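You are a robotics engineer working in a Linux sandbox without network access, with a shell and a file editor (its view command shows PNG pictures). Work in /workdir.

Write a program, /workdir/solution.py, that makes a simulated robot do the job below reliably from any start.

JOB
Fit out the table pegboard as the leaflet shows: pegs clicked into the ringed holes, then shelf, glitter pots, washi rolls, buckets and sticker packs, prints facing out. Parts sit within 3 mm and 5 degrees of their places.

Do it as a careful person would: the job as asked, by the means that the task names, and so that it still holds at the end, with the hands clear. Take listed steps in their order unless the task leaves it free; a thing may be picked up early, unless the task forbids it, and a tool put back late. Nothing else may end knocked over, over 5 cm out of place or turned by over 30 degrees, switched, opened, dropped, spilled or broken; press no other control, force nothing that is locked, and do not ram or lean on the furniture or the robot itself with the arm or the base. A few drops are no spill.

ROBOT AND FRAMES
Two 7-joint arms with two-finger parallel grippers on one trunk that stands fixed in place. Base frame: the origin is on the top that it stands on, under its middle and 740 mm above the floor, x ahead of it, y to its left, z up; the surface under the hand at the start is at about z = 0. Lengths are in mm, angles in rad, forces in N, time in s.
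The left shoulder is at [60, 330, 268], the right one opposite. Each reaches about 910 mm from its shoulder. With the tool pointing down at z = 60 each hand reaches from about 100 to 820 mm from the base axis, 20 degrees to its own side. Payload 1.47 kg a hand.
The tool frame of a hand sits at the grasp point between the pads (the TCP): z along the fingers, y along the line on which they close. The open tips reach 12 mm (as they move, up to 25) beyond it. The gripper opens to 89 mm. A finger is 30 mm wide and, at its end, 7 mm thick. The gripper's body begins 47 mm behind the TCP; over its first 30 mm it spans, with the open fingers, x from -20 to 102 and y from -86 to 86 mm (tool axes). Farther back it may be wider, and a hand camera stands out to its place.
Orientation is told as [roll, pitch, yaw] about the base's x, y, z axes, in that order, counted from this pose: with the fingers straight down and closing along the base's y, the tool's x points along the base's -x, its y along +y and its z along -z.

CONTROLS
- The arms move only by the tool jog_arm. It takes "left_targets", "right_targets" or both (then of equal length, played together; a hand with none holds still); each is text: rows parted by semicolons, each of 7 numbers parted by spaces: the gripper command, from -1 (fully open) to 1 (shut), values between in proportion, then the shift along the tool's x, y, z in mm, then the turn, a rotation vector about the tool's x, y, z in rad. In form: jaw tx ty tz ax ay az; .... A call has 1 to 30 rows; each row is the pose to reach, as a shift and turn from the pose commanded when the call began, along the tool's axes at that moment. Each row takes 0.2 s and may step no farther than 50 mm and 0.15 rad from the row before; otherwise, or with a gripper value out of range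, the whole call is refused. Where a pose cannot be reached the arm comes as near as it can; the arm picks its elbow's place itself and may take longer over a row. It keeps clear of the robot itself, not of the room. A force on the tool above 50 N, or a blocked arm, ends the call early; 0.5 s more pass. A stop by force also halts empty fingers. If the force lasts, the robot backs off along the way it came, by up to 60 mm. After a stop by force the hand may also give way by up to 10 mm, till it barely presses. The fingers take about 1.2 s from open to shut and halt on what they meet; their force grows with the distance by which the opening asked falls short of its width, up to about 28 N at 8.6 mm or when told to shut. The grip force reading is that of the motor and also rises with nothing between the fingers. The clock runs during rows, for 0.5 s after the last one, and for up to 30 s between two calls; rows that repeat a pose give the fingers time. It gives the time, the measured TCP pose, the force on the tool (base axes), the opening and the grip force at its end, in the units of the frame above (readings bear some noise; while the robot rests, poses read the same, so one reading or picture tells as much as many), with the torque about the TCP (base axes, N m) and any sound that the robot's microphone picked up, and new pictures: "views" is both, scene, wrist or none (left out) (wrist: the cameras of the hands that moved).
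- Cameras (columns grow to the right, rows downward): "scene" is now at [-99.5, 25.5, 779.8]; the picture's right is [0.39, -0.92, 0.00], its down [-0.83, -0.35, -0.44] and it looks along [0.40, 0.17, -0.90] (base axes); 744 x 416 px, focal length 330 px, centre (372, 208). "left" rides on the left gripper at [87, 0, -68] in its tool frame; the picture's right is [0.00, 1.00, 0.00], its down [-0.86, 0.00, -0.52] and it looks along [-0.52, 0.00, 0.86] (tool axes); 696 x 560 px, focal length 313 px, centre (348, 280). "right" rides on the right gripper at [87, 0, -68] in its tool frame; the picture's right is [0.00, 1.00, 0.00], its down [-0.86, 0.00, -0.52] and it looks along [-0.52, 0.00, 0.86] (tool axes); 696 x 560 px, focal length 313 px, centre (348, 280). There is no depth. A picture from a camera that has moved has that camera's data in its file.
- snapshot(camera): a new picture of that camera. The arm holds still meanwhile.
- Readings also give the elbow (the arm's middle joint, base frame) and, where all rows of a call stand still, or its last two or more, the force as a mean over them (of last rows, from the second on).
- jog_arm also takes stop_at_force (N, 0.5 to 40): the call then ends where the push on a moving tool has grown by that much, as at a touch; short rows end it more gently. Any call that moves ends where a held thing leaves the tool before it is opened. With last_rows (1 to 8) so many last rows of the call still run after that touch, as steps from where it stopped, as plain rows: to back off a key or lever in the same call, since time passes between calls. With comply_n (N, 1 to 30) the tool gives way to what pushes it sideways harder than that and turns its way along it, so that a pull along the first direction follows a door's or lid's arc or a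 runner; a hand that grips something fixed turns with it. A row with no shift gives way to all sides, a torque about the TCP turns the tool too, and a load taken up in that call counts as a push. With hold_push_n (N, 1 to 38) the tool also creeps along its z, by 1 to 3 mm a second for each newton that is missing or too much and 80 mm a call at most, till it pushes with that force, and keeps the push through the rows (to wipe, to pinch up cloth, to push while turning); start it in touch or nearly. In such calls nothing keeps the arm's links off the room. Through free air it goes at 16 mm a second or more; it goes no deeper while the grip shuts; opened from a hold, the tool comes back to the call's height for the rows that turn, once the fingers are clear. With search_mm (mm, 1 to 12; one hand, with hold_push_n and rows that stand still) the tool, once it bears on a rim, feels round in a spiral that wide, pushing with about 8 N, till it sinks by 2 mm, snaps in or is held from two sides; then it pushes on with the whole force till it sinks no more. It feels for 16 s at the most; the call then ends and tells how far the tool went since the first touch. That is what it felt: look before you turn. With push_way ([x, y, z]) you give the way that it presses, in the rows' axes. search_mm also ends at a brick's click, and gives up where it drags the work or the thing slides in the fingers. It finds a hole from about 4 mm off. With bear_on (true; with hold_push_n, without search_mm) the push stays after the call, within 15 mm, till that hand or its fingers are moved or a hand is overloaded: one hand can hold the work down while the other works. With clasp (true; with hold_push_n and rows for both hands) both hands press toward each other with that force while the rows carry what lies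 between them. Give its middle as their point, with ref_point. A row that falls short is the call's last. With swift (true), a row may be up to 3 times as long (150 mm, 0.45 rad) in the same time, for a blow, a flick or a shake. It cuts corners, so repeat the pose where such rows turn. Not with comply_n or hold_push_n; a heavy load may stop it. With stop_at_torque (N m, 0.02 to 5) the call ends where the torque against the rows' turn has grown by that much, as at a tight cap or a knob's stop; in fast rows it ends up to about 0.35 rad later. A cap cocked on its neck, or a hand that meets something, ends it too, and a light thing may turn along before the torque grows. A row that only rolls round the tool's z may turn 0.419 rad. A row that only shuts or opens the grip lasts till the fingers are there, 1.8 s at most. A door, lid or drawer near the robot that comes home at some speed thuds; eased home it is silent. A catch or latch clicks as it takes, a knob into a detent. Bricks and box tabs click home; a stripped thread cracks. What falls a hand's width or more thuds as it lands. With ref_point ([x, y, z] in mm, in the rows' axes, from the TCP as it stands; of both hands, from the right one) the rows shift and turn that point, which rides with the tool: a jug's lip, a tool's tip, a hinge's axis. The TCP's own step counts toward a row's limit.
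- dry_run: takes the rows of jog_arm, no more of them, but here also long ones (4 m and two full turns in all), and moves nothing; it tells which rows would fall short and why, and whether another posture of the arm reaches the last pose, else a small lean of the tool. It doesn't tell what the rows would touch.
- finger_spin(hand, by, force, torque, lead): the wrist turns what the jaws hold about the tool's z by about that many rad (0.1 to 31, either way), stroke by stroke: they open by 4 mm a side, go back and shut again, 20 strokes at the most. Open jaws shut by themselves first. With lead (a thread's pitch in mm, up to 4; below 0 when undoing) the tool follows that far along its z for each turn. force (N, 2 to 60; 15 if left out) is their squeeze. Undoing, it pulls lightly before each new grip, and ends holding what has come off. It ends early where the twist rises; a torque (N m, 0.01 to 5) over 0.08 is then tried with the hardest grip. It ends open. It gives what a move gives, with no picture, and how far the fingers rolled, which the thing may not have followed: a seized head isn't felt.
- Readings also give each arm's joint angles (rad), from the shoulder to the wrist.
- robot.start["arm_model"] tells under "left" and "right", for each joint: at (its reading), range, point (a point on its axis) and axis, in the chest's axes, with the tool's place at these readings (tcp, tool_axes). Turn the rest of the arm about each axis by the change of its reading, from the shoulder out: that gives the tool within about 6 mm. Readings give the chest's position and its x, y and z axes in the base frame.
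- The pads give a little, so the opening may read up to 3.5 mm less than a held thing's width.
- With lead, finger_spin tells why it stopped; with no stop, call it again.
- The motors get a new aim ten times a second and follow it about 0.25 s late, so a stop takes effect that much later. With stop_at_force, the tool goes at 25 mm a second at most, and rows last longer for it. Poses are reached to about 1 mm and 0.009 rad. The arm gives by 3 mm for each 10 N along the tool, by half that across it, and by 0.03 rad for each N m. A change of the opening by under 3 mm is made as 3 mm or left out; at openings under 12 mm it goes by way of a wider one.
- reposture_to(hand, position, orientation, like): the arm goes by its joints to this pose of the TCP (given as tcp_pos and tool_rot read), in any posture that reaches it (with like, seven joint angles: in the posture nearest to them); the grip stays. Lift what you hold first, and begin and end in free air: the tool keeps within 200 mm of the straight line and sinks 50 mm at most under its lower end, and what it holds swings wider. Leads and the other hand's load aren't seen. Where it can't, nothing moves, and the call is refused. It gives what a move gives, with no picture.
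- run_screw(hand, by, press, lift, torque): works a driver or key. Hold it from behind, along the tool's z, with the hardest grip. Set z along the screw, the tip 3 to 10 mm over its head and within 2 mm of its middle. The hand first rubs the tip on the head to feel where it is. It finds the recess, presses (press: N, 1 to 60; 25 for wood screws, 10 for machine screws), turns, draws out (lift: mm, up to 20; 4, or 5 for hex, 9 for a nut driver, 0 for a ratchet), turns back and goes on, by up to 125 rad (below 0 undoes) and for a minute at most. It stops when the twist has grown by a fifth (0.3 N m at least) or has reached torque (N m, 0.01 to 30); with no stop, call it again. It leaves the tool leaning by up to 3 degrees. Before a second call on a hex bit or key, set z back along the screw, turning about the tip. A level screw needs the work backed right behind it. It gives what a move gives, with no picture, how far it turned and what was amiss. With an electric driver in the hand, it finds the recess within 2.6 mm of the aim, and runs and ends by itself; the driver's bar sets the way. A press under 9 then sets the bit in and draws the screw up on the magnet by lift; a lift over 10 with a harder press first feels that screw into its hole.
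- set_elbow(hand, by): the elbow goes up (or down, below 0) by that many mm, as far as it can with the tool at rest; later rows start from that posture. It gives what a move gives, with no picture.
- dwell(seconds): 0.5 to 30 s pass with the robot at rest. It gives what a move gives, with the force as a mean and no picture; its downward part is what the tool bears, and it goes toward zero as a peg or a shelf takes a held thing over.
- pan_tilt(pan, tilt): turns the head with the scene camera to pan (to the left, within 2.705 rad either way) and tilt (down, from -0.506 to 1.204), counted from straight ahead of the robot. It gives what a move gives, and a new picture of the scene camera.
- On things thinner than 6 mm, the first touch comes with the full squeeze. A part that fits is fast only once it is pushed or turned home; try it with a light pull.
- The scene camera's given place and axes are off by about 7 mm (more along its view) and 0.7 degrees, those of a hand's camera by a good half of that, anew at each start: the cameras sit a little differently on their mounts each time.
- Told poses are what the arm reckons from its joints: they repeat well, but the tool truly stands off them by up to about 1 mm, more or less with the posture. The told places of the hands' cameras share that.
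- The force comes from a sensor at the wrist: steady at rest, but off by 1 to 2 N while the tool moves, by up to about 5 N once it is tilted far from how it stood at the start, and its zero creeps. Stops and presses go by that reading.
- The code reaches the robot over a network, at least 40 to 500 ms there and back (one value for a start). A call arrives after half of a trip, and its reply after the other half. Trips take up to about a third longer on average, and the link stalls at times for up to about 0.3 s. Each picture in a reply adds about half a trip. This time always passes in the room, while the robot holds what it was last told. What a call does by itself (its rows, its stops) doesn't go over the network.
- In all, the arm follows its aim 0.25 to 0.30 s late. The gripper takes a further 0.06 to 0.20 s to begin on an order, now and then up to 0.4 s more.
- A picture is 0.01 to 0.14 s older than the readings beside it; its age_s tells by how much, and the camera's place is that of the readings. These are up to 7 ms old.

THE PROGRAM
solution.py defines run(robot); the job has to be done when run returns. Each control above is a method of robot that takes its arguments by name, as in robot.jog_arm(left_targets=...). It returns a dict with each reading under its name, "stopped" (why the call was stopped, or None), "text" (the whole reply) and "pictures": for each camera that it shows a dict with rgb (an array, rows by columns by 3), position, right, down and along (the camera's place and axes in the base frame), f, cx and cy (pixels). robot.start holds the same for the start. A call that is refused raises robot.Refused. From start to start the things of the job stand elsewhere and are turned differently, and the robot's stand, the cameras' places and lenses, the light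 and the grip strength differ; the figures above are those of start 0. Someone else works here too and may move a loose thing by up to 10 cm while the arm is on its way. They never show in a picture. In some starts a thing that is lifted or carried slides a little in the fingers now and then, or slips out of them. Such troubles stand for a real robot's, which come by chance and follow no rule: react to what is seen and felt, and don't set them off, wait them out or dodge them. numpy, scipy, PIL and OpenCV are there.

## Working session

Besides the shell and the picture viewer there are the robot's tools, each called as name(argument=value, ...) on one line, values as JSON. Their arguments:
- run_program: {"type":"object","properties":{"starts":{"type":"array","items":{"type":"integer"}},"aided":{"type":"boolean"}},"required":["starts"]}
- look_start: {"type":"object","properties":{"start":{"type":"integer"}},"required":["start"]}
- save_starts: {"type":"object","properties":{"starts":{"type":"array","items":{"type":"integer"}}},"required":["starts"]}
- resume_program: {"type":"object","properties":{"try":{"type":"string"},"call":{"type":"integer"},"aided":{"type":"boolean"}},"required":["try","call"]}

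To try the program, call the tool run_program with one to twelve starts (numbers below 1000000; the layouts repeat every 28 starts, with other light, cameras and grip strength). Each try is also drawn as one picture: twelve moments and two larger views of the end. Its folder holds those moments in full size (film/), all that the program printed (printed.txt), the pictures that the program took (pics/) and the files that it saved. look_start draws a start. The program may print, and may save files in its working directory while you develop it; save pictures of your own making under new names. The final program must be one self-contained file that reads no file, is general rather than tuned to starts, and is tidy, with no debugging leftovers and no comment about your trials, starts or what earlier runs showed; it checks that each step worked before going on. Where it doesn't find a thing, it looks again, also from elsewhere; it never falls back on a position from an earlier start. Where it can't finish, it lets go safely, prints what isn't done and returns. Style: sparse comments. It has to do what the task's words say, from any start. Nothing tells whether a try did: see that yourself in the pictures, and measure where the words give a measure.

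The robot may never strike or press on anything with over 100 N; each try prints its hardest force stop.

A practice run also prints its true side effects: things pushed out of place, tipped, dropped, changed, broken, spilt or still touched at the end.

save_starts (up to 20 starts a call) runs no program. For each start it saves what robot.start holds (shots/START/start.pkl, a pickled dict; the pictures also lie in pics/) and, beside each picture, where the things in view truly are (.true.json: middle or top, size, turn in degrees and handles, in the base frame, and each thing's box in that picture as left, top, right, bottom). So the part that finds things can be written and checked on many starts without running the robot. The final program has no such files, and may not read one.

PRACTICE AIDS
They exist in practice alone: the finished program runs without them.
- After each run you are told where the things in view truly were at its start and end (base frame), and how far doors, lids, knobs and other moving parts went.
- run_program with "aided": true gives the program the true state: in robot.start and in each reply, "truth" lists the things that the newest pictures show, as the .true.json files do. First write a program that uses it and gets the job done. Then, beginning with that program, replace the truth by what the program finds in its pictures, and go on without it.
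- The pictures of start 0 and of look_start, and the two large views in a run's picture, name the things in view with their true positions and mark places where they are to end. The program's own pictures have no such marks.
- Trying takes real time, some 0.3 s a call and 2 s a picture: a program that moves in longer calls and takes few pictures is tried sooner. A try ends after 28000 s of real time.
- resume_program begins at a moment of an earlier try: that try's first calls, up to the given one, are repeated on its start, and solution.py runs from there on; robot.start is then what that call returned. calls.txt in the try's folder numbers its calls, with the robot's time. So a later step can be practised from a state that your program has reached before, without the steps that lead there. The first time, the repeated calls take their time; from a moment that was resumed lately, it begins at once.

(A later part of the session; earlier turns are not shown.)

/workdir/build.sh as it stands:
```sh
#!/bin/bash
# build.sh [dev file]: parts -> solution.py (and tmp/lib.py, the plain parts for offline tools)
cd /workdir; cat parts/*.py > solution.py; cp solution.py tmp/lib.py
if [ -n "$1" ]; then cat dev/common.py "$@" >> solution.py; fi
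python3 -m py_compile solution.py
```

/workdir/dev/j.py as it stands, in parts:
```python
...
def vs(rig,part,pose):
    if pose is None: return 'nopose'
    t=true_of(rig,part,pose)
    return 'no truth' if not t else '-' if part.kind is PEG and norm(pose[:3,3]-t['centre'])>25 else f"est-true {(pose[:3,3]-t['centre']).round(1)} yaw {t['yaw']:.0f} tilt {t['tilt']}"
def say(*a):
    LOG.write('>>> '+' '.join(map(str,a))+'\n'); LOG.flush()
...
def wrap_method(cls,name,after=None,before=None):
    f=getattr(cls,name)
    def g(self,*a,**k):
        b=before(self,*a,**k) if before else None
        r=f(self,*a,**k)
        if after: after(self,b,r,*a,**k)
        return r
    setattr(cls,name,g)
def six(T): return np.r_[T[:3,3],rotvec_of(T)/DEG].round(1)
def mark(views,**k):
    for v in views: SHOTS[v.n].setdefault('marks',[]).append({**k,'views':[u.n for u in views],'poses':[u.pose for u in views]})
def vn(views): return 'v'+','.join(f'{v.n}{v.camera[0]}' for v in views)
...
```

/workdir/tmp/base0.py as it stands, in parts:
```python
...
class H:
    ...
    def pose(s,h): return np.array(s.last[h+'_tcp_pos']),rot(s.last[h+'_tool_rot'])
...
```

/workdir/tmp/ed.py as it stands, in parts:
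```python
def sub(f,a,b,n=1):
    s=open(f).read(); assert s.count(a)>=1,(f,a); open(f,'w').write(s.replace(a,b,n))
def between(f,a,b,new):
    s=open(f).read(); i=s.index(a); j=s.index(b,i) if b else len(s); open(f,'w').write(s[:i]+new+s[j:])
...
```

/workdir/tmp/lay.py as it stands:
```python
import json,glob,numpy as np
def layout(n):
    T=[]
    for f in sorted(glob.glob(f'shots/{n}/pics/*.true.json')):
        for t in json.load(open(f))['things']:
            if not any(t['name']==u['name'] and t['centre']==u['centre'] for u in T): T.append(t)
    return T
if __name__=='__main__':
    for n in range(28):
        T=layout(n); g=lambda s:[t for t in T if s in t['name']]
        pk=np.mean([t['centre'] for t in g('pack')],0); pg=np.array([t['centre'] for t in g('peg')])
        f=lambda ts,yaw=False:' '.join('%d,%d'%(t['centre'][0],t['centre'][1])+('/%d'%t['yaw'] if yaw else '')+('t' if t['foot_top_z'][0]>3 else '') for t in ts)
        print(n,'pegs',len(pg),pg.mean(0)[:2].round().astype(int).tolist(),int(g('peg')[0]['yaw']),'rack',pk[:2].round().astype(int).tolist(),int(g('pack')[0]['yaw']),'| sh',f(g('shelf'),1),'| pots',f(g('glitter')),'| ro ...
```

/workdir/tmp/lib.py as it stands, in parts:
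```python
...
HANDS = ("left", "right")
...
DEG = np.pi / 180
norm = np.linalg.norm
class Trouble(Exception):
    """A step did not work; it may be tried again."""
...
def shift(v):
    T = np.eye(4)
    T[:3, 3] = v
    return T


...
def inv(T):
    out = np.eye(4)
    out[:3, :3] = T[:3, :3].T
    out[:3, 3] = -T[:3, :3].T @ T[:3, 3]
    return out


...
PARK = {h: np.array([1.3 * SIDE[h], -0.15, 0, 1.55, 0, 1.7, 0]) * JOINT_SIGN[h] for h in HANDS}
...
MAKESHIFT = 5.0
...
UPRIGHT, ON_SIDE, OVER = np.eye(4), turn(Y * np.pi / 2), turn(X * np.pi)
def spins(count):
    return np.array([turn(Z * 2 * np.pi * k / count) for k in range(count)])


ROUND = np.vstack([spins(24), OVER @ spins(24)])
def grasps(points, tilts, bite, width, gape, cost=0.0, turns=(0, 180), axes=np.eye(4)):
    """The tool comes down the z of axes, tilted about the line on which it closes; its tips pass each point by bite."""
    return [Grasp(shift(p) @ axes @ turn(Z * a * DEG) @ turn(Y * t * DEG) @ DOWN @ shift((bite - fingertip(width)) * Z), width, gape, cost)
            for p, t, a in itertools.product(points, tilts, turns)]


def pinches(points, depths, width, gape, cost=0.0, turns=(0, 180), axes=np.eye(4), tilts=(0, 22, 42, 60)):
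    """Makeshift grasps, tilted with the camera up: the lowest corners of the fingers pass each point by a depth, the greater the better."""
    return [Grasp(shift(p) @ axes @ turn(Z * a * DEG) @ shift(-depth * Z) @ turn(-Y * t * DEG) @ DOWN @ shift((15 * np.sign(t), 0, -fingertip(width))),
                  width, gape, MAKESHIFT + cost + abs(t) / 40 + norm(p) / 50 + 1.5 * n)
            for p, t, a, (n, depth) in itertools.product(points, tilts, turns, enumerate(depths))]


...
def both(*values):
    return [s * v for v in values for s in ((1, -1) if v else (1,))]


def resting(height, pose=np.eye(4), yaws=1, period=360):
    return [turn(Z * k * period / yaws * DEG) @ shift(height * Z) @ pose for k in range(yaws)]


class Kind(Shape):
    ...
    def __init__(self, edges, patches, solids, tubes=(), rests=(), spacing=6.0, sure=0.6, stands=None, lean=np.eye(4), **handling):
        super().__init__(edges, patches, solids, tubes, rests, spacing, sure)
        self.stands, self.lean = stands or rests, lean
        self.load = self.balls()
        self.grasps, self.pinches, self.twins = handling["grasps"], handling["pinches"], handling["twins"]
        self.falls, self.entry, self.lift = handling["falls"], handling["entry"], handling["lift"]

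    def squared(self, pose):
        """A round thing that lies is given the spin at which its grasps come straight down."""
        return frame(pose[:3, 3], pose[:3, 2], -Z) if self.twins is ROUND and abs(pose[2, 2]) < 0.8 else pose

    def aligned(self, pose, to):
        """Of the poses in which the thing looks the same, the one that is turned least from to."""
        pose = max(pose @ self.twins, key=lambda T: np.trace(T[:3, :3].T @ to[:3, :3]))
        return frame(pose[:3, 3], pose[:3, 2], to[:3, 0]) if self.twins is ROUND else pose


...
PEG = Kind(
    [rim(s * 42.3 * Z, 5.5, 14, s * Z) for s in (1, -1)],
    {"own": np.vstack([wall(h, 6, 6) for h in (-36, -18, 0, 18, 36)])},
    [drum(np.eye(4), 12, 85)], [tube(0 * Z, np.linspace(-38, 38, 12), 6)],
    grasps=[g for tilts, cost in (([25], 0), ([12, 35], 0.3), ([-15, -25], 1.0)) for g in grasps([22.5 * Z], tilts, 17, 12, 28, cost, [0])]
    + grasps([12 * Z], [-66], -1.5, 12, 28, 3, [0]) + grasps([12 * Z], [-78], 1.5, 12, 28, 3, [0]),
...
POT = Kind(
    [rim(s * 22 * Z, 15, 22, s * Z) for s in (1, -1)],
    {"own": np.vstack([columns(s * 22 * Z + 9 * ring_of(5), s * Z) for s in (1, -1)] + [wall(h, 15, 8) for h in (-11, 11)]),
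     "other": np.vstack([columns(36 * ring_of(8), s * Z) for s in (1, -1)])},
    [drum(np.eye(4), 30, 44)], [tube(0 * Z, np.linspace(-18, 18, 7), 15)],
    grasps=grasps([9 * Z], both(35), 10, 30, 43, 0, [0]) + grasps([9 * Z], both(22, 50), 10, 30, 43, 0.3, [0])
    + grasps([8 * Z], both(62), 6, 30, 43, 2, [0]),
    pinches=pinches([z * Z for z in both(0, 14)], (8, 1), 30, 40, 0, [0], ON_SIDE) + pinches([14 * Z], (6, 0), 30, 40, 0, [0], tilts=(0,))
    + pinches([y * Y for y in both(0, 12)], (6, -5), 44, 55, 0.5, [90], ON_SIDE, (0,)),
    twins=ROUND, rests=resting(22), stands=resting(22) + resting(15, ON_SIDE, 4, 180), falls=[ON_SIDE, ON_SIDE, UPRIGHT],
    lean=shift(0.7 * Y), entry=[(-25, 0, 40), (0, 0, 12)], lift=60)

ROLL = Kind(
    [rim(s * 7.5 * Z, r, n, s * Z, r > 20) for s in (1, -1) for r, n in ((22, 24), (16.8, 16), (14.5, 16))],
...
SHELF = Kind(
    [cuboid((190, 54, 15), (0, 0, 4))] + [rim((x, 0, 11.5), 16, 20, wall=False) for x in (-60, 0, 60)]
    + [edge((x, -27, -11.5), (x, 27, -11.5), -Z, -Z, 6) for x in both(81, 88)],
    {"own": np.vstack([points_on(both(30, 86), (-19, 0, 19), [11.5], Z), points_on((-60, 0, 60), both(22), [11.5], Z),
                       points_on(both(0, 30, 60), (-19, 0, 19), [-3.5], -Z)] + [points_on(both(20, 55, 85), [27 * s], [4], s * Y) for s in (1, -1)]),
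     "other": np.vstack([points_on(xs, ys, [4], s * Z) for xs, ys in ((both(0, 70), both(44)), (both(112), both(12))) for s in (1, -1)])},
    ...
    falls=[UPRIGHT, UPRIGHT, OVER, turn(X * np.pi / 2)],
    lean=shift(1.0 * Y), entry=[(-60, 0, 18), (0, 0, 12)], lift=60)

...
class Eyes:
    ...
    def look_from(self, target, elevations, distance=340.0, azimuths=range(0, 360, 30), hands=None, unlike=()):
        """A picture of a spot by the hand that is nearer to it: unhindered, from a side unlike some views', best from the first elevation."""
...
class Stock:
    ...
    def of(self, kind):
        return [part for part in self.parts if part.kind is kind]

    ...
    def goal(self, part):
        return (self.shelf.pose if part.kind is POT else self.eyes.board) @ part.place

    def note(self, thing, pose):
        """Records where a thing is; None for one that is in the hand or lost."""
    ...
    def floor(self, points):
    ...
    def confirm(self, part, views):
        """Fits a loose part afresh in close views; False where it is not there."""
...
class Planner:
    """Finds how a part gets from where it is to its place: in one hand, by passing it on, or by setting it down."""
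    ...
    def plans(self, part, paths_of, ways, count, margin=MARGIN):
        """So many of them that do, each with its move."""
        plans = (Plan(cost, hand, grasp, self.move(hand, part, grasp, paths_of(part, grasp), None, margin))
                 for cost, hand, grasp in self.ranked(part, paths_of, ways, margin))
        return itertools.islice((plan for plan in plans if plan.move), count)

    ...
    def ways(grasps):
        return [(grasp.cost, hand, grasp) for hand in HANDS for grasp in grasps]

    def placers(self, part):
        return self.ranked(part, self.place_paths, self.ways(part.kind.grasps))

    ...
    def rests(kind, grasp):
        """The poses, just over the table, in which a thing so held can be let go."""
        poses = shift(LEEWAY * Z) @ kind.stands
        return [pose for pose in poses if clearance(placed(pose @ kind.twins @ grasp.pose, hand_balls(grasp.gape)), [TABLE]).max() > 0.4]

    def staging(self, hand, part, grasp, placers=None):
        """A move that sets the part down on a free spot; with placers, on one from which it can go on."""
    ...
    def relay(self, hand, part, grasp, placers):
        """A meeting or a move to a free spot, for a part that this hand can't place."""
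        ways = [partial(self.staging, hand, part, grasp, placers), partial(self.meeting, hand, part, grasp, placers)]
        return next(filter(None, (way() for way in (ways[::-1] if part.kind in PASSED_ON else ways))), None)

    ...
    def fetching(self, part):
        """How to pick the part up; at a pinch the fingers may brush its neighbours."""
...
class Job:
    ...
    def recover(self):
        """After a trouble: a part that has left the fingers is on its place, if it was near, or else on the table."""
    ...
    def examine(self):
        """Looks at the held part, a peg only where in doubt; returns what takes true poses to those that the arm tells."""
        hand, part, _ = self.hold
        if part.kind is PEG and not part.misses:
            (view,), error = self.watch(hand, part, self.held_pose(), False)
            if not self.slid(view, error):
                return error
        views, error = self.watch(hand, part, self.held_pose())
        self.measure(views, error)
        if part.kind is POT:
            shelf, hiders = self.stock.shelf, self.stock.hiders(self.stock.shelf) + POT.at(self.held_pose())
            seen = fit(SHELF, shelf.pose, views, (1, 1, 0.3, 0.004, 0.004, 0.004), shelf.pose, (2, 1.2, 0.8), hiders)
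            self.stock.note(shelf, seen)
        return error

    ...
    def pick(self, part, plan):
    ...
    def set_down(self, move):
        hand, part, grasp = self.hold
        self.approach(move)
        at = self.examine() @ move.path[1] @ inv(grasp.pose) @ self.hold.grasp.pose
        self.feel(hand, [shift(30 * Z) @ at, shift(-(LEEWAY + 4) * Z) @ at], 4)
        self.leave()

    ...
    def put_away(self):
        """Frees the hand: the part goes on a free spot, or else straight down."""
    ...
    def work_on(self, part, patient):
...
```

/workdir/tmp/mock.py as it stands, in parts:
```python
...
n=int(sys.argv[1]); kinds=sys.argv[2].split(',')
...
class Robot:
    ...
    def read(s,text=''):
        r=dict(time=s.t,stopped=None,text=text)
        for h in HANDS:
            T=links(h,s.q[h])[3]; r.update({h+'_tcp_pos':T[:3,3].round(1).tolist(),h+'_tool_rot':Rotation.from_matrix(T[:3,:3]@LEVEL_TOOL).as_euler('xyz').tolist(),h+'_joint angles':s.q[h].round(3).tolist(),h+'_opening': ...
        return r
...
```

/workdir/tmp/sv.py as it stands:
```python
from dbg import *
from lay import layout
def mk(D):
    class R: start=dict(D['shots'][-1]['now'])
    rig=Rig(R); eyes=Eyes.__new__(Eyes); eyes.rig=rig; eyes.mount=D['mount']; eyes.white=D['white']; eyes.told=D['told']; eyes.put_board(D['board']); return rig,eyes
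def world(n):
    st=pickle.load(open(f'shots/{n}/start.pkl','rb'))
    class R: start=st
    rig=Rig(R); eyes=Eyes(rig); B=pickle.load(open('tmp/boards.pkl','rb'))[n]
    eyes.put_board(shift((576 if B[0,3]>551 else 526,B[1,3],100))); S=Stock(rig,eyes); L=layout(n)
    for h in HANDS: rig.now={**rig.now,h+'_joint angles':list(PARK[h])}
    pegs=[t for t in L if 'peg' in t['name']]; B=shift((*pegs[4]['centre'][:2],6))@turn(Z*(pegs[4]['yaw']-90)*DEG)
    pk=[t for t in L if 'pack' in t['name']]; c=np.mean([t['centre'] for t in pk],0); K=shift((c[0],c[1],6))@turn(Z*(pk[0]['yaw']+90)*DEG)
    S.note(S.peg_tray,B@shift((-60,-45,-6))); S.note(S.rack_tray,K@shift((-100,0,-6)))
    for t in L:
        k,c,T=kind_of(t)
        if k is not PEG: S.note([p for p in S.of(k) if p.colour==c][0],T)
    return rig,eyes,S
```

View /workdir/tmp/m0.png

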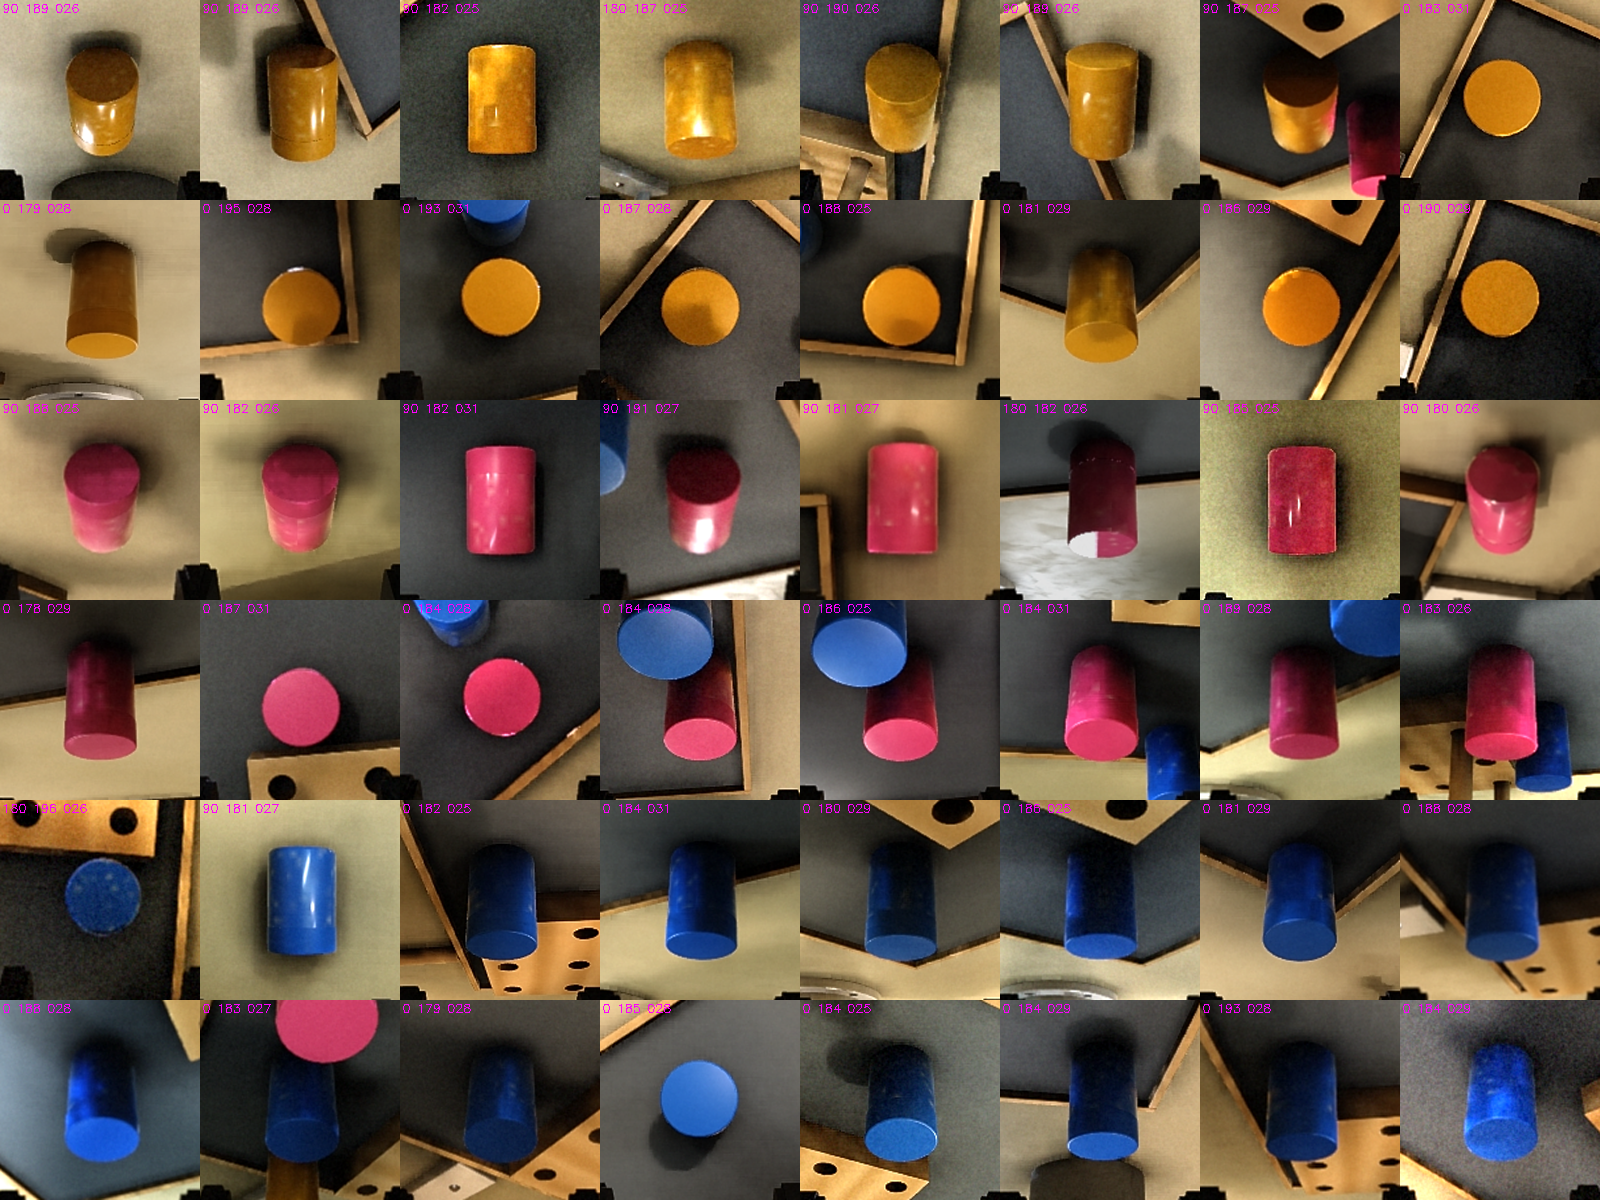

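```bash
cd /workdir && cat tmp/ed.py && cat > tmp/e.py <<'E'
from ed import *
sub(K,"lean=shift(1.0 * Y), entry=[(-60","lean=shift(0.5 * Y), entry=[(-60")
sub(K,"        self.falls, self.entry, self.lift = handling[\"falls\"], handling[\"entry\"], handling[\"lift\"]\n",
"        self.falls, self.entry, self.lift = handling[\"falls\"], handling[\"entry\"], handling[\"lift\"]\n        self.is_round = len(self.twins) > 2\n")
sub(K,"if self.twins is ROUND and abs","if self.is_round and abs")
sub(K,"if self.twins is ROUND else pose","if self.is_round else pose")
sub(K,"""    + pinches([y * Y for y in both(0, 12)], (6, -5), 44, 55, 0.5, [90], ON_SIDE, (0,)),
    twins=ROUND, rests=resting(22), stands=resting(22) + resting(15, ON_SIDE, 4, 180), falls=[ON_SIDE, ON_SIDE, UPRIGHT],
""","""    + pinches([y * Y for y in both(0, 12)], (6, -5), 44, 55, 0.5, [90], ON_SIDE, (0,)),
    twins=spins(24), rests=resting(22), stands=resting(22) + resting(22, OVER) + resting(15, ON_SIDE, 8), falls=[ON_SIDE, ON_SIDE, UPRIGHT],
""")
sub(K,"""    lean=shift(0.7 * Y), entry=[(-25, 0, 40), (0, 0, 12)], lift=60)
""","""    lean=shift(0.7 * Y), entry=[(-25, 0, 40), (0, 0, 12)], lift=60)
POT.pinches += [g._replace(pose=OVER @ g.pose, cost=max(g.cost, MAKESHIFT)) for g in POT.grasps + POT.pinches]
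""")
E
cd tmp && python e.py; cd ..; grep -n "ROUND" parts/*.py
```

```text
def sub(f,a,b,n=1):
    s=open(f).read(); assert s.count(a)>=1,(f,a); open(f,'w').write(s.replace(a,b,n))
def between(f,a,b,new):
    s=open(f).read(); i=s.index(a); j=s.index(b,i) if b else len(s); open(f,'w').write(s[:i]+new+s[j:])
G,A,R,H,K,V,E,S,U,P,J=('/workdir/parts/'+n+'.py' for n in '10_geom 20_arm 30_rig 40_shapes 45_kinds 50_sight 60_eyes 70_stock 75_hunt 80_plan 90_job'.split())
parts/45_kinds.py:11:ROUND = np.vstack([spins(24), OVER @ spins(24)])
parts/45_kinds.py:102:    twins=ROUND, rests=[], spacing=5, sure=0.63, falls=[ON_SIDE] * 9 + [UPRIGHT],
parts/45_kinds.py:129:    twins=ROUND, rests=resting(7.5), spacing=3.5, falls=[ON_SIDE, UPRIGHT],
parts/75_hunt.py:13:AROUND = np.arange(-170.0, 171, 2)
parts/75_hunt.py:52:        origins = np.dstack([*np.meshgrid(spot[0] + AROUND, spot[1] + AROUND, indexing="ij"), np.full((len(AROUND),) * 2, top)])
parts/75_hunt.py:60:            i, j = (np.searchsorted(AROUND[:-1] + 1, centres[..., axis] - spot[axis]) for axis in (0, 1))
```

```bash
cd /workdir && cat > tmp/e.py <<'E'
from ed import *
sub(K,"POT.pinches += [g._replace(pose=OVER @ g.pose, cost=max(g.cost, MAKESHIFT)) for g in POT.grasps + POT.pinches]\n","")
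between(K,"    pinches=pinches([z * Z for z in both(0, 14)], (8, 1), 30, 40","    twins=spins(24)",
"""    pinches=pinches([z * Z for z in both(0, 14)], (8, 1), 30, 40, axes=ON_SIDE)
    + pinches([14 * Z], (6, 0), 30, 40, 0, [0], UPRIGHT, (0,)) + pinches([-14 * Z], (6, 0), 30, 40, 1.5, [0], OVER, (0,))
    + pinches([y * Y for y in both(0, 12)], (6, -5), 44, 55, 0.5, both(90), ON_SIDE, (0,))
    + grasps([-8 * Z], both(62), 6, 30, 43, MAKESHIFT, [0], OVER) + grasps([-9 * Z], both(50), 10, 30, 43, MAKESHIFT, [0], OVER),
""")
E
cd tmp && python e.py; cd ..
cat > dev/lids.py <<'E'

def _looks(j,p,spec,label):
    a0=np.arctan2(p.pose[1,2],p.pose[0,2])/DEG if abs(p.pose[2,2])<.8 else j.rig.random.uniform(0,360)
    vs_=[]
    for a,el in spec:
        for d in (140,190):
            v=j.eyes.look_from(p.pose[:3,3],el,d,a0+a+np.arange(-40,41,20)*1.0,unlike=())
            if v: vs_.append(v); break
    if vs_:
        j.stock.confirm(p,vs_)
        say('  lidviews',p.name,label,vn(vs_),[round(norm((v.pose-p.pose)[:3,3])) for v in vs_],six(p.pose),vs(j.rig,p,p.pose)); mark(vs_,what='lid',name=p.name,pose=p.pose,label=label)
LYING=[(0,(42,55)),(180,(42,55)),(90,(55,70)),(270,(55,70)),(0,(70,80)),(180,(70,80))]
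STANDING=[(0,(42,55)),(120,(42,55)),(240,(42,55)),(60,(80,70))]
def _restage(j,p,stands,grasps):
    old=POT.stands
    for _ in range(3):
        try:
            POT.stands=stands
            pl=j.planner; plan=next((x for x in pl.plans(p,pl.pick_paths,pl.ways(grasps),6) if pl.staging(x.hand,p,x.grasp)),None)
            POT.stands=old
            if not plan: say('no restage plan'); return False
            j.pick(p,plan)
            POT.stands=stands; m=pl.staging(*j.hold); POT.stands=old
            if not m: j.put_away(); return False
            j.set_down(m); return True
        except Trouble:
            POT.stands=old; j.recover(); j.put_away()
            if p.pose is None: return False
    return False
def _fit(j):
    st=j.stock
    for p in st.of(POT):
        _looks(j,p,STANDING[1:],'up')
        if _restage(j,p,resting(15,ON_SIDE,8),POT.grasps[4:]):
            _looks(j,p,LYING,'lying')
            if _restage(j,p,resting(22,OVER),POT.pinches[-4:]): _looks(j,p,STANDING,'down')
    for p in [*st.shelf.needs,st.shelf,*st.of(POT)]:
        if all(n.hung for n in p.needs): j.work_on(p,False)
    raise Trouble('dev end')
Job.fit_out=_fit
CAP=2700
E
./build.sh dev/j.py dev/lids.py && cat tmp/mock.py | head -60
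```

```text
import sys,os,pickle,time; sys.path.insert(0,'tmp'); sys.path.insert(0,'.')
n=int(sys.argv[1]); kinds=sys.argv[2].split(',')
import sv
rig0,eyes0,S0=sv.world(n); st=pickle.load(open(f'shots/{n}/start.pkl','rb'))
os.chdir('tmp/mock'); exec(open('../../solution.py').read())
class Robot:
    class Refused(Exception): pass
    def __init__(s):
        s.q={h:np.array(st[h+'_joint angles']) for h in HANDS}; s.w=dict.fromkeys(HANDS,89.); s.t=0; s.start={**st,**s.read()}
        s.cam={h:eyes0.told[h] for h in HANDS}; s.start['pictures']={**st['pictures'],**{h:s.pic(h) for h in HANDS}}
    def read(s,text=''):
        r=dict(time=s.t,stopped=None,text=text)
        for h in HANDS:
            T=links(h,s.q[h])[3]; r.update({h+'_tcp_pos':T[:3,3].round(1).tolist(),h+'_tool_rot':Rotation.from_matrix(T[:3,:3]@LEVEL_TOOL).as_euler('xyz').tolist(),h+'_joint angles':s.q[h].round(3).tolist(),h+'_opening':s.w[h],h+'_contact_force':[0,0,0]})
        return r
    def pic(s,h):
        T=links(h,s.q[h])[3]@s.cam[h]; return {**st['pictures'][h],'position':T[:3,3],'right':T[:3,0],'along':T[:3,2]}
    def jog_arm(s,**a):
        for h in HANDS:
            if h+'_targets' in a:
                rows=np.array([r.split() for r in a[h+'_targets'].split(';')],float); T=links(h,s.q[h])[3]
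                assert len(rows)<=30; d=np.diff(np.vstack([0*rows[:1],rows]),axis=0); assert norm(d[:,1:4],axis=1).max()<50
                if 'search_mm' in a: rows[:,1:4]+=16*np.array(a['push_way'])
                s.q[h]=follow(h,s.q[h][None],line([T]+[T@nudge(r[1:]) for r in rows],15,.05))[0][0,-1]; s.w[h]=(1-rows[-1,0])*44.5; s.t+=.2*len(rows)+.7
        return s.read('heard: snap' if 'hold_push_n' in a and np.random.rand()<float(os.environ.get('PC',.6)) else '')
    def reposture_to(s,hand,position,orientation,like): s.q[hand]=np.array(like); s.t+=3; return s.read()
    def dwell(s,seconds): s.t+=seconds; return s.read()
    def snapshot(s,camera): return dict(pictures={camera:s.pic(camera)},text='')
def survey(S):
    S.eyes.put_board(eyes0.board)
    for t,u in zip([*S.trays,*S.parts],[*S0.trays,*S0.parts]): S.note(t,u.pose)
    for p in S.parts:
        if p.pose is None or not any(k in p.name for k in kinds): p.socket=None; p.hung=p.done=True; S.note(p,S.goal(p) if p.kind is PEG else None)
Stock.survey=survey
def keepstate(cls,name,result):
    f=getattr(cls,name)
    def g(self,*a):
        j=JOBS[0]; s=state(j); f(self,*a); restore(j,s); return result(self,*a)
    setattr(cls,name,g)
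keepstate(Stock,'confirm',lambda *a:True); keepstate(Stock,'review',lambda *a:None); keepstate(Job,'measure',lambda *a:None)
def chk(j,p,v): p.done=p.mends>0 and p.kind is not PEG; return True
keepstate(Job,'check',chk)
Job.grips=lambda *a:True; Eyes.sight=lambda *a,**k:None
_seat=Job.seat
_feel=Job.feel
def feel(j,h,path,*a): return _feel(j,h,path,*a) or (j.hold is None and j.rig.asked[h]==0)
Job.feel=feel
dump=lambda *a,**k:None
def _sk(S,t): raise KeyboardInterrupt
Stock.seek=_sk
Stock.find=lambda *a:False
Job.inspect=(lambda f:lambda j:([setattr(p,'done',False) or setattr(p,'needs',[j.stock.peg_tray]) for p in j.stock.parts if p.pose is None],f(j)))(Job.inspect)
run(Robot())
```

```bash
cd /workdir && cat > tmp/lp.py <<'E'
import sys,time; sys.path.insert(0,'tmp'); sys.path.insert(0,'.')
import sv
from lib import *
gi=lambda p,g:next((f'{n}{i}' for n,l in (('g',p.kind.grasps),('p',p.kind.pinches)) for i,x in enumerate(l) if x is g),'?')
print(len(POT.pinches))
for n in map(int,sys.argv[1:]):
    rig,eyes,S=sv.world(n); P=Planner(rig,S)
    for h in HANDS: rig.now[h+'_joint angles']=PARK[h]
    for p in S.parts:
        if p.kind in (PEG,SHELF): p.socket=None; p.hung=p.done=True; S.note(p,S.goal(p))
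    p=S.of(POT)[n%3]; p0=p.pose; p.fallen=True
    free=shift((330,eyes.board[1,3]+100,0)); free[2,3]=S.floor(free[None,:3,3])[0]
    for name,T in [('over',p0@OVER),('overfree',free@resting(22,OVER)[0])]+[(f'ly{k}',free@R) for k,R in enumerate(resting(15,ON_SIDE,4))]:
        S.note(p,T); t=time.time(); pl=P.fetching(p); r=None
        if pl and pl.grasp.cost>=MAKESHIFT:
            m=P.relay(pl.hand,p,pl.grasp,P.placers(p)); r=m and (type(m).__name__,(m.path[1]@inv(pl.grasp.pose))[:3,2].round(1))
        print(n,name,pl and (pl.hand,gi(p,pl.grasp),round(pl.cost,1)),r,round(time.time()-t,1),flush=True)
E
(OMP_NUM_THREADS=1 timeout 280 python tmp/lp.py 0 4 8 > tmp/o1.txt 2>&1 &  OMP_NUM_THREADS=1 timeout 280 python tmp/lp.py 2 13 21 > tmp/o2.txt 2>&1; wait); cat tmp/o1.txt tmp/o2.txt
```

```text
68
0 over ('left', 'p67', np.float64(6.3)) ('Move', array([-0., -1.,  0.])) 1.7
0 overfree ('left', 'p67', np.float64(6.8)) ('Move', array([-0., -1.,  0.])) 2.0
0 ly0 ('right', 'p2', np.float64(6.8)) ('Move', array([ 1., -0.,  0.])) 1.4
0 ly1 ('left', 'g6', np.float64(8.0)) None 0.1
0 ly2 ('right', 'p0', np.float64(6.8)) ('Move', array([1., 0., 0.])) 1.2
0 ly3 ('left', 'g7', np.float64(6.6)) None 0.2
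4 over ('right', 'p66', np.float64(6.6)) ('Move', array([0., 1., 0.])) 1.5
4 overfree ('right', 'p66', np.float64(6.3)) ('Move', array([0., 1., 0.])) 1.6
4 ly0 ('right', 'p2', np.float64(6.6)) ('Move', array([-0., -1.,  0.])) 1.5
4 ly1 ('right', 'g7', np.float64(7.0)) None 0.2
4 ly2 ('left', 'g7', np.float64(6.5)) None 0.2
4 ly3 ('right', 'p54', np.float64(6.8)) ('Move', array([-0., -1.,  0.])) 1.2
8 over ('left', 'p67', np.float64(6.5)) ('Move', array([-0.7, -0.7,  0. ])) 1.5
8 overfree ('left', 'p67', np.float64(7.0)) ('Move', array([-0.7, -0.7,  0. ])) 1.7
8 ly0 ('right', 'p58', np.float64(7.9)) ('Move', array([-0., -1.,  0.])) 1.0
8 ly1 ('right', 'p64', np.float64(7.1)) ('Move', array([-0., -1.,  0.])) 1.0
8 ly2 ('right', 'p60', np.float64(7.9)) ('Move', array([-0., -1.,  0.])) 1.0
8 ly3 ('right', 'g6', np.float64(5.7)) None 0.2
68
2 over ('left', 'p66', np.float64(6.5)) ('Move', array([-0.7, -0.7,  0. ])) 1.4
2 overfree ('right', 'p67', np.float64(6.8)) ('Move', array([0., 1., 0.])) 1.8
2 ly0 ('left', 'p52', np.float64(7.0)) ('Move', array([-0., -1.,  0.])) 1.5
2 ly1 ('right', 'g7', np.float64(6.3)) None 0.2
2 ly2 ('right', 'g7', np.float64(9.4)) None 0.2
2 ly3 ('left', 'g7', np.float64(5.1)) None 0.2
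13 over ('left', 'p67', np.float64(6.4)) ('Move', array([0.7, 0.7, 0. ])) 1.3
13 overfree ('left', 'p67', np.float64(6.5)) ('Move', array([0.7, 0.7, 0. ])) 1.5
13 ly0 ('left', 'p4', np.float64(7.4)) ('Move', array([1., 0., 0.])) 1.2
13 ly1 ('left', 'g7', np.float64(8.1)) None 0.1
13 ly2 ('left', 'p6', np.float64(7.4)) ('Move', array([ 1., -0.,  0.])) 1.1
13 ly3 ('right', 'g6', np.float64(5.6)) None 0.2
21 over ('left', 'p66', np.float64(7.1)) ('Move', array([-0.7, -0.7,  0. ])) 1.4
21 overfree ('left', 'p67', np.float64(7.0)) ('Move', array([-0.7, -0.7,  0. ])) 1.3
21 ly0 ('left', 'p3', np.float64(8.0)) ('Move', array([ 1., -0.,  0.])) 1.1
21 ly1 ('right', 'p34', np.float64(7.4)) ('Move', array([ 1., -0.,  0.])) 1.1
21 ly2 ('left', 'p1', np.float64(8.0)) ('Move', array([1., 0., 0.])) 1.1
21 ly3 ('left', 'g7', np.float64(6.4)) None 0.2
```

```bash
cd /workdir && python - <<'E'
s=open('dev/lids.py').read()
s=s.replace("    for p in [*st.shelf.needs,st.shelf,*st.of(POT)]:\n        if all(n.hung for n in p.needs): j.work_on(p,False)\n","")
open('dev/lids.py','w').write(s)
E
./build.sh dev/j.py dev/lids.py && OMP_NUM_THREADS=1 timeout 100 python tmp/mock.py 4 'gold pot' ; grep '>>>' tmp/mock/log.txt | head -20
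```

```text
Traceback (most recent call last):
  File "<string>", line 2700, in run
  File "<string>", line 2555, in run
  File "<string>", line 2744, in _fit
  File "<string>", line 2735, in _restage
  File "<string>", line 2640, in g
  File "<string>", line 2457, in set_down
  File "<string>", line 2262, in examine
  File "<string>", line 1146, in fit
TypeError: 'NoneType' object is not subscriptable

>>>   !trouble no place to look from look
>>>   !trouble no place to look from look
>>>   confirm v0l,1l,2l False L0.22 moved [0. 0. 0.] no truth
>>>   lidviews gold pot up v0l,1l,2l [190, 140, 140] [451.  47.  28.   0.   0. 138.] no truth
>>> pick gold pot t58 #22 left cost 2.1 g5
>>>   confirm v3l,4l False L0.13 moved [0. 0. 0.] no truth
>>>    search [606. -54.] v3l,4l 0.34 [610. -59.  -6.] no truth
>>>    search [362. -14.] v3l,4l 0.32 [362. -14.  22.] no truth
>>>    search [290.   2.] v3l,4l 0.29 [291.  -8.  26.] no truth
>>>  set_down t81 #36 cost 3.6
>>>   measure v5l,6r L0.07 slide [ 0.  0. -0. -0.  0.  0.] arm [0. 0. 0.] w 18.000249999999998 no truth
>>> Traceback (most recent call last):
>>> END 113.69999999999999 cpu 10 rss 236 board [ 576. -170.  100.] ['gold pot']
```

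```bash
cd /workdir && cat > tmp/e.py <<'E'
from ed import *
sub(S,"        return (self.shelf.pose if part.kind is POT else self.eyes.board) @ part.place\n",
"""        if part.kind is POT:
            return (self.shelf.pose if self.shelf.hung else self.goal(self.shelf)) @ part.place
        return self.eyes.board @ part.place
""")
sub(J,"        if part.kind is POT:\n            shelf, hiders","        if part.kind is POT and self.stock.shelf.hung:\n            shelf, hiders")
E
cd tmp && python e.py; cd ..; ./build.sh dev/j.py dev/lids.py && OMP_NUM_THREADS=1 timeout 100 python tmp/mock.py 4 'gold pot' ; grep '>>>' tmp/mock/log.txt | cut -c1-150 | head -30
```

```text
Traceback (most recent call last):
  File "<string>", line 2702, in run
  File "<string>", line 2557, in run
  File "<string>", line 2746, in _fit
  File "<string>", line 2737, in _restage
  File "<string>", line 2642, in g
  File "<string>", line 2459, in set_down
  File "<string>", line 2264, in examine
  File "<string>", line 1146, in fit
TypeError: 'NoneType' object is not subscriptable

>>>   !trouble no place to look from look
>>>   !trouble no place to look from look
>>>   confirm v0l,1l,2l False L0.22 moved [0. 0. 0.] no truth
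>>>   lidviews gold pot up v0l,1l,2l [190, 140, 140] [451.  47.  28.   0.   0. 138.] no truth
>>> pick gold pot t58 #22 left cost 2.1 g5
>>>   confirm v3l,4l False L0.13 moved [0. 0. 0.] no truth
>>>    search [606. -54.] v3l,4l 0.34 [610. -59.  -6.] no truth
>>>    search [362. -14.] v3l,4l 0.32 [362. -14.  22.] no truth
>>>    search [290.   2.] v3l,4l 0.29 [291.  -8.  26.] no truth
>>>  set_down t81 #36 cost 3.6
>>>   measure v5l,6r L0.07 slide [ 0.  0. -0. -0.  0.  0.] arm [0. 0. 0.] w 18.000249999999998 no truth
>>> Traceback (most recent call last):
>>> END 113.69999999999999 cpu 10 rss 236 board [ 576. -170.  100.] ['gold pot']
```

```bash
cd /workdir && OMP_NUM_THREADS=1 timeout 200 python tmp/mock.py 4 'pot,shelf' ; grep '>>>' tmp/mock/log.txt | grep -v search | cut -c1-150 | head -40
```

```text
Stopped: dev end.
Not done: shelf (what it rests on is not in place).
Not done: gold pot (what it rests on is not in place).
Not done: pink pot (what it rests on is not in place).
Not done: blue pot (what it rests on is not in place).
>>>   !trouble no place to look from look
>>>   !trouble no place to look from look
>>>   confirm v0l,1l,2l False L0.19 moved [0. 0. 0.] no truth
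>>>   lidviews gold pot up v0l,1l,2l [190, 140, 140] [451.  47.  28.   0.   0. 138.] no truth
>>> pick gold pot t41 #16 left cost 2.0 g5
>>>   confirm v3l,4l False L0.13 moved [0. 0. 0.] no truth
>>>  set_down t58 #29 cost 2.3
>>>   measure v5l,6r L0.03 slide [ 0.  0. -0.  0.  0.  0.] arm [0. 0. 0.] w 18.000249999999998 no truth
>>>   confirm v7r,8r,9r,10r,11r,12r False L0.08 moved [0. 0. 0.] no truth
>>>   lidviews gold pot lying v7r,8r,9r,10r,11r,12r [140, 140, 140, 140, 140, 140] [ 156.  -119.9   10.9   35.2   84.9  -35.2] no truth
>>> no restage plan
>>>   confirm v13r,14r,15r False L0.09 moved [0. 0. 0.] no truth
>>>   lidviews pink pot up v13r,14r,15r [140, 140, 140] [354. -34.  28.   0.   0. -58.] no truth
>>> pick pink pot t201 #97 right cost 1.2 g5
>>>   confirm v16r,17r False L0.12 moved [0. 0. 0.] no truth
>>>  set_down t221 #112 cost 2.6
>>>   measure v18r,19l L0.16 slide [ 0. -0. -0.  0. -0.  0.] arm [0. 0. 0.] w 18.000249999999998 no truth
>>>   confirm v20r,21r,22r,23r,24r,25r False L0.11 moved [0. 0. 0.] no truth
>>>   lidviews pink pot lying v20r,21r,22r,23r,24r,25r [140, 140, 140, 140, 140, 140] [ 276.1 -180.    11.     0.    90.     0. ] no truth
>>> no restage plan
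>>>   confirm v26r,27r,28r False L0.11 moved [0. 0. 0.] no truth
>>>   lidviews blue pot up v26r,27r,28r [140, 140, 140] [400.   3.  28.   0.   0. 107.] no truth
>>> pick blue pot t334 #166 right cost 1.0 g4
>>>   confirm v29r,30r False L0.15 moved [0. 0. 0.] no truth
>>>  set_down t352 #179 cost 2.8
>>>   measure v31r,32l L0.31 slide [-4.  -0.  -5.5 -0.   3.5  0. ] arm [0. 0. 0.] w 18.000249999999998 no truth
>>>   confirm v33r,34r,35r,36r,37r,38r False L0.07 moved [0. 0. 0.] no truth
>>>   lidviews blue pot lying v33r,34r,35r,36r,37r,38r [140, 140, 140, 140, 140, 140] [ 396.  -150.    11.    69.3  -69.3   69.3] no truth
>>> no restage plan
>>>   !trouble dev end _fit
>>> END 444.19999999999976 cpu 94 rss 298 board [ 576. -170.  100.] ['shelf', 'gold pot', 'pink pot', 'blue pot']
```

```bash
cd /workdir && python - <<'E'
s=open('dev/lids.py').read()
s=s.replace("pl.ways(grasps),6)","pl.ways([g for g in grasps if pl.rests(POT,g)]),10)").replace("POT.pinches[-4:]","POT.pinches")
open('dev/lids.py','w').write(s)
E
cat > dev/tmpz.py <<'E'
def _lv(j,b,r,m):
    for p in j.stock.of(POT):
        if p.pose is not None and p.fallen and abs(p.pose[2,2])<.5: T=p.pose.copy(); T[2,3]=15+j.stock.floor(T[None,:3,3])[0]; j.stock.note(p,T)
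wrap_method(Job,'set_down',after=_lv)
LYING=LYING[:1]; STANDING=STANDING[:2]
E
./build.sh dev/j.py dev/lids.py dev/tmpz.py; OMP_NUM_THREADS=1 timeout 200 python tmp/mock.py 4 'pot,shelf' | tail -3; grep '>>>' tmp/mock/log.txt | grep -v search | grep -v confirm | cut -c1-150 | head -40
```

```text
Not done: gold pot (what it rests on is not in place).
Not done: pink pot (what it rests on is not in place).
Not done: blue pot (what it rests on is not in place).
>>>   !trouble no place to look from look
>>>   !trouble no place to look from look
>>>   lidviews gold pot up v0l [190] [451.  47.  28.   0.   0. 138.] no truth
>>> pick gold pot t32 #10 left cost 1.7 g5
>>>  set_down t49 #23 cost 1.5
>>>   measure v3l,4r L0.03 slide [ 0.  0. -0. -0.  0.  0.] arm [0. 0. 0.] w 18.000249999999998 no truth
>>>   lidviews gold pot lying v5r [140] [ 155.9 -119.9   15.    35.2   84.9  -35.2] no truth
>>> pick gold pot t118 #48 left cost 14.6 p43
>>>  set_down t164 #66 cost 2.0
>>>   measure v7l,8r L0.38 slide [-15.3   0.   -8.8  -0.    1.1   0. ] arm [0. 0. 0.] w 18.000249999999998 no truth
>>>   lidviews gold pot down v9r,10r [140, 140] [ 156. -120.   18. -180.    0.   -0.] no truth
>>>   lidviews pink pot up v11r [140] [354. -34.  28.   0.   0. -58.] no truth
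>>> pick pink pot t271 #108 right cost 1.3 g5
>>>  set_down t294 #122 cost 2.6
>>>   measure v14r,15l L0.15 slide [ 0. -0. -0.  0.  0.  0.] arm [0. 0. 0.] w 18.000249999999998 no truth
>>>   lidviews pink pot lying v16r [140] [ 276. -180.   15.   -0.   90.    0.] no truth
>>> pick pink pot t346 #145 right cost 9.5 p65
>>>  set_down t389 #168 cost 2.4
>>>   measure v19r,20l L0.13 slide [ 0. -0. -0.  0.  0. -0.] arm [0. 0. 0.] w 18.000249999999998 no truth
>>>   lidviews pink pot down v21r,22r [140, 140] [ 276.  -180.    18.1   90.   155.9    0. ] no truth
>>>   lidviews blue pot up v23r [140] [400.   3.  28.   0.   0. 107.] no truth
>>> pick blue pot t467 #201 right cost 1.7 g5
>>>  set_down t490 #216 cost 4.2
>>>   measure v26r,27l L0.07 slide [ 0. -0. -0. -0.  0.  0.] arm [0. 0. 0.] w 18.000249999999998 no truth
>>>   lidviews blue pot lying v28r [140] [ 366.  -150.1   15.    69.3   69.3  -69.3] no truth
>>> pick blue pot t535 #237 right cost 6.2 p65
>>>  set_down t554 #250 cost 1.3
>>>   measure v31r,32l L0.13 slide [ 0. -0. -0. -0. -0.  0.] arm [0. 0. 0.] w 18.000249999999998 no truth
>>>   lidviews blue pot down v33r,34r [140, 140] [ 366.  -150.    18.   109.6  142.8   -0. ] no truth
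>>>   !trouble dev end _fit
>>> END 607.3 cpu 92 rss 292 board [ 576. -170.  100.] ['shelf', 'gold pot', 'pink pot', 'blue pot']
```

```bash
cd /workdir && ./build.sh dev/j.py dev/lids.py
```

```text
(no output)
```

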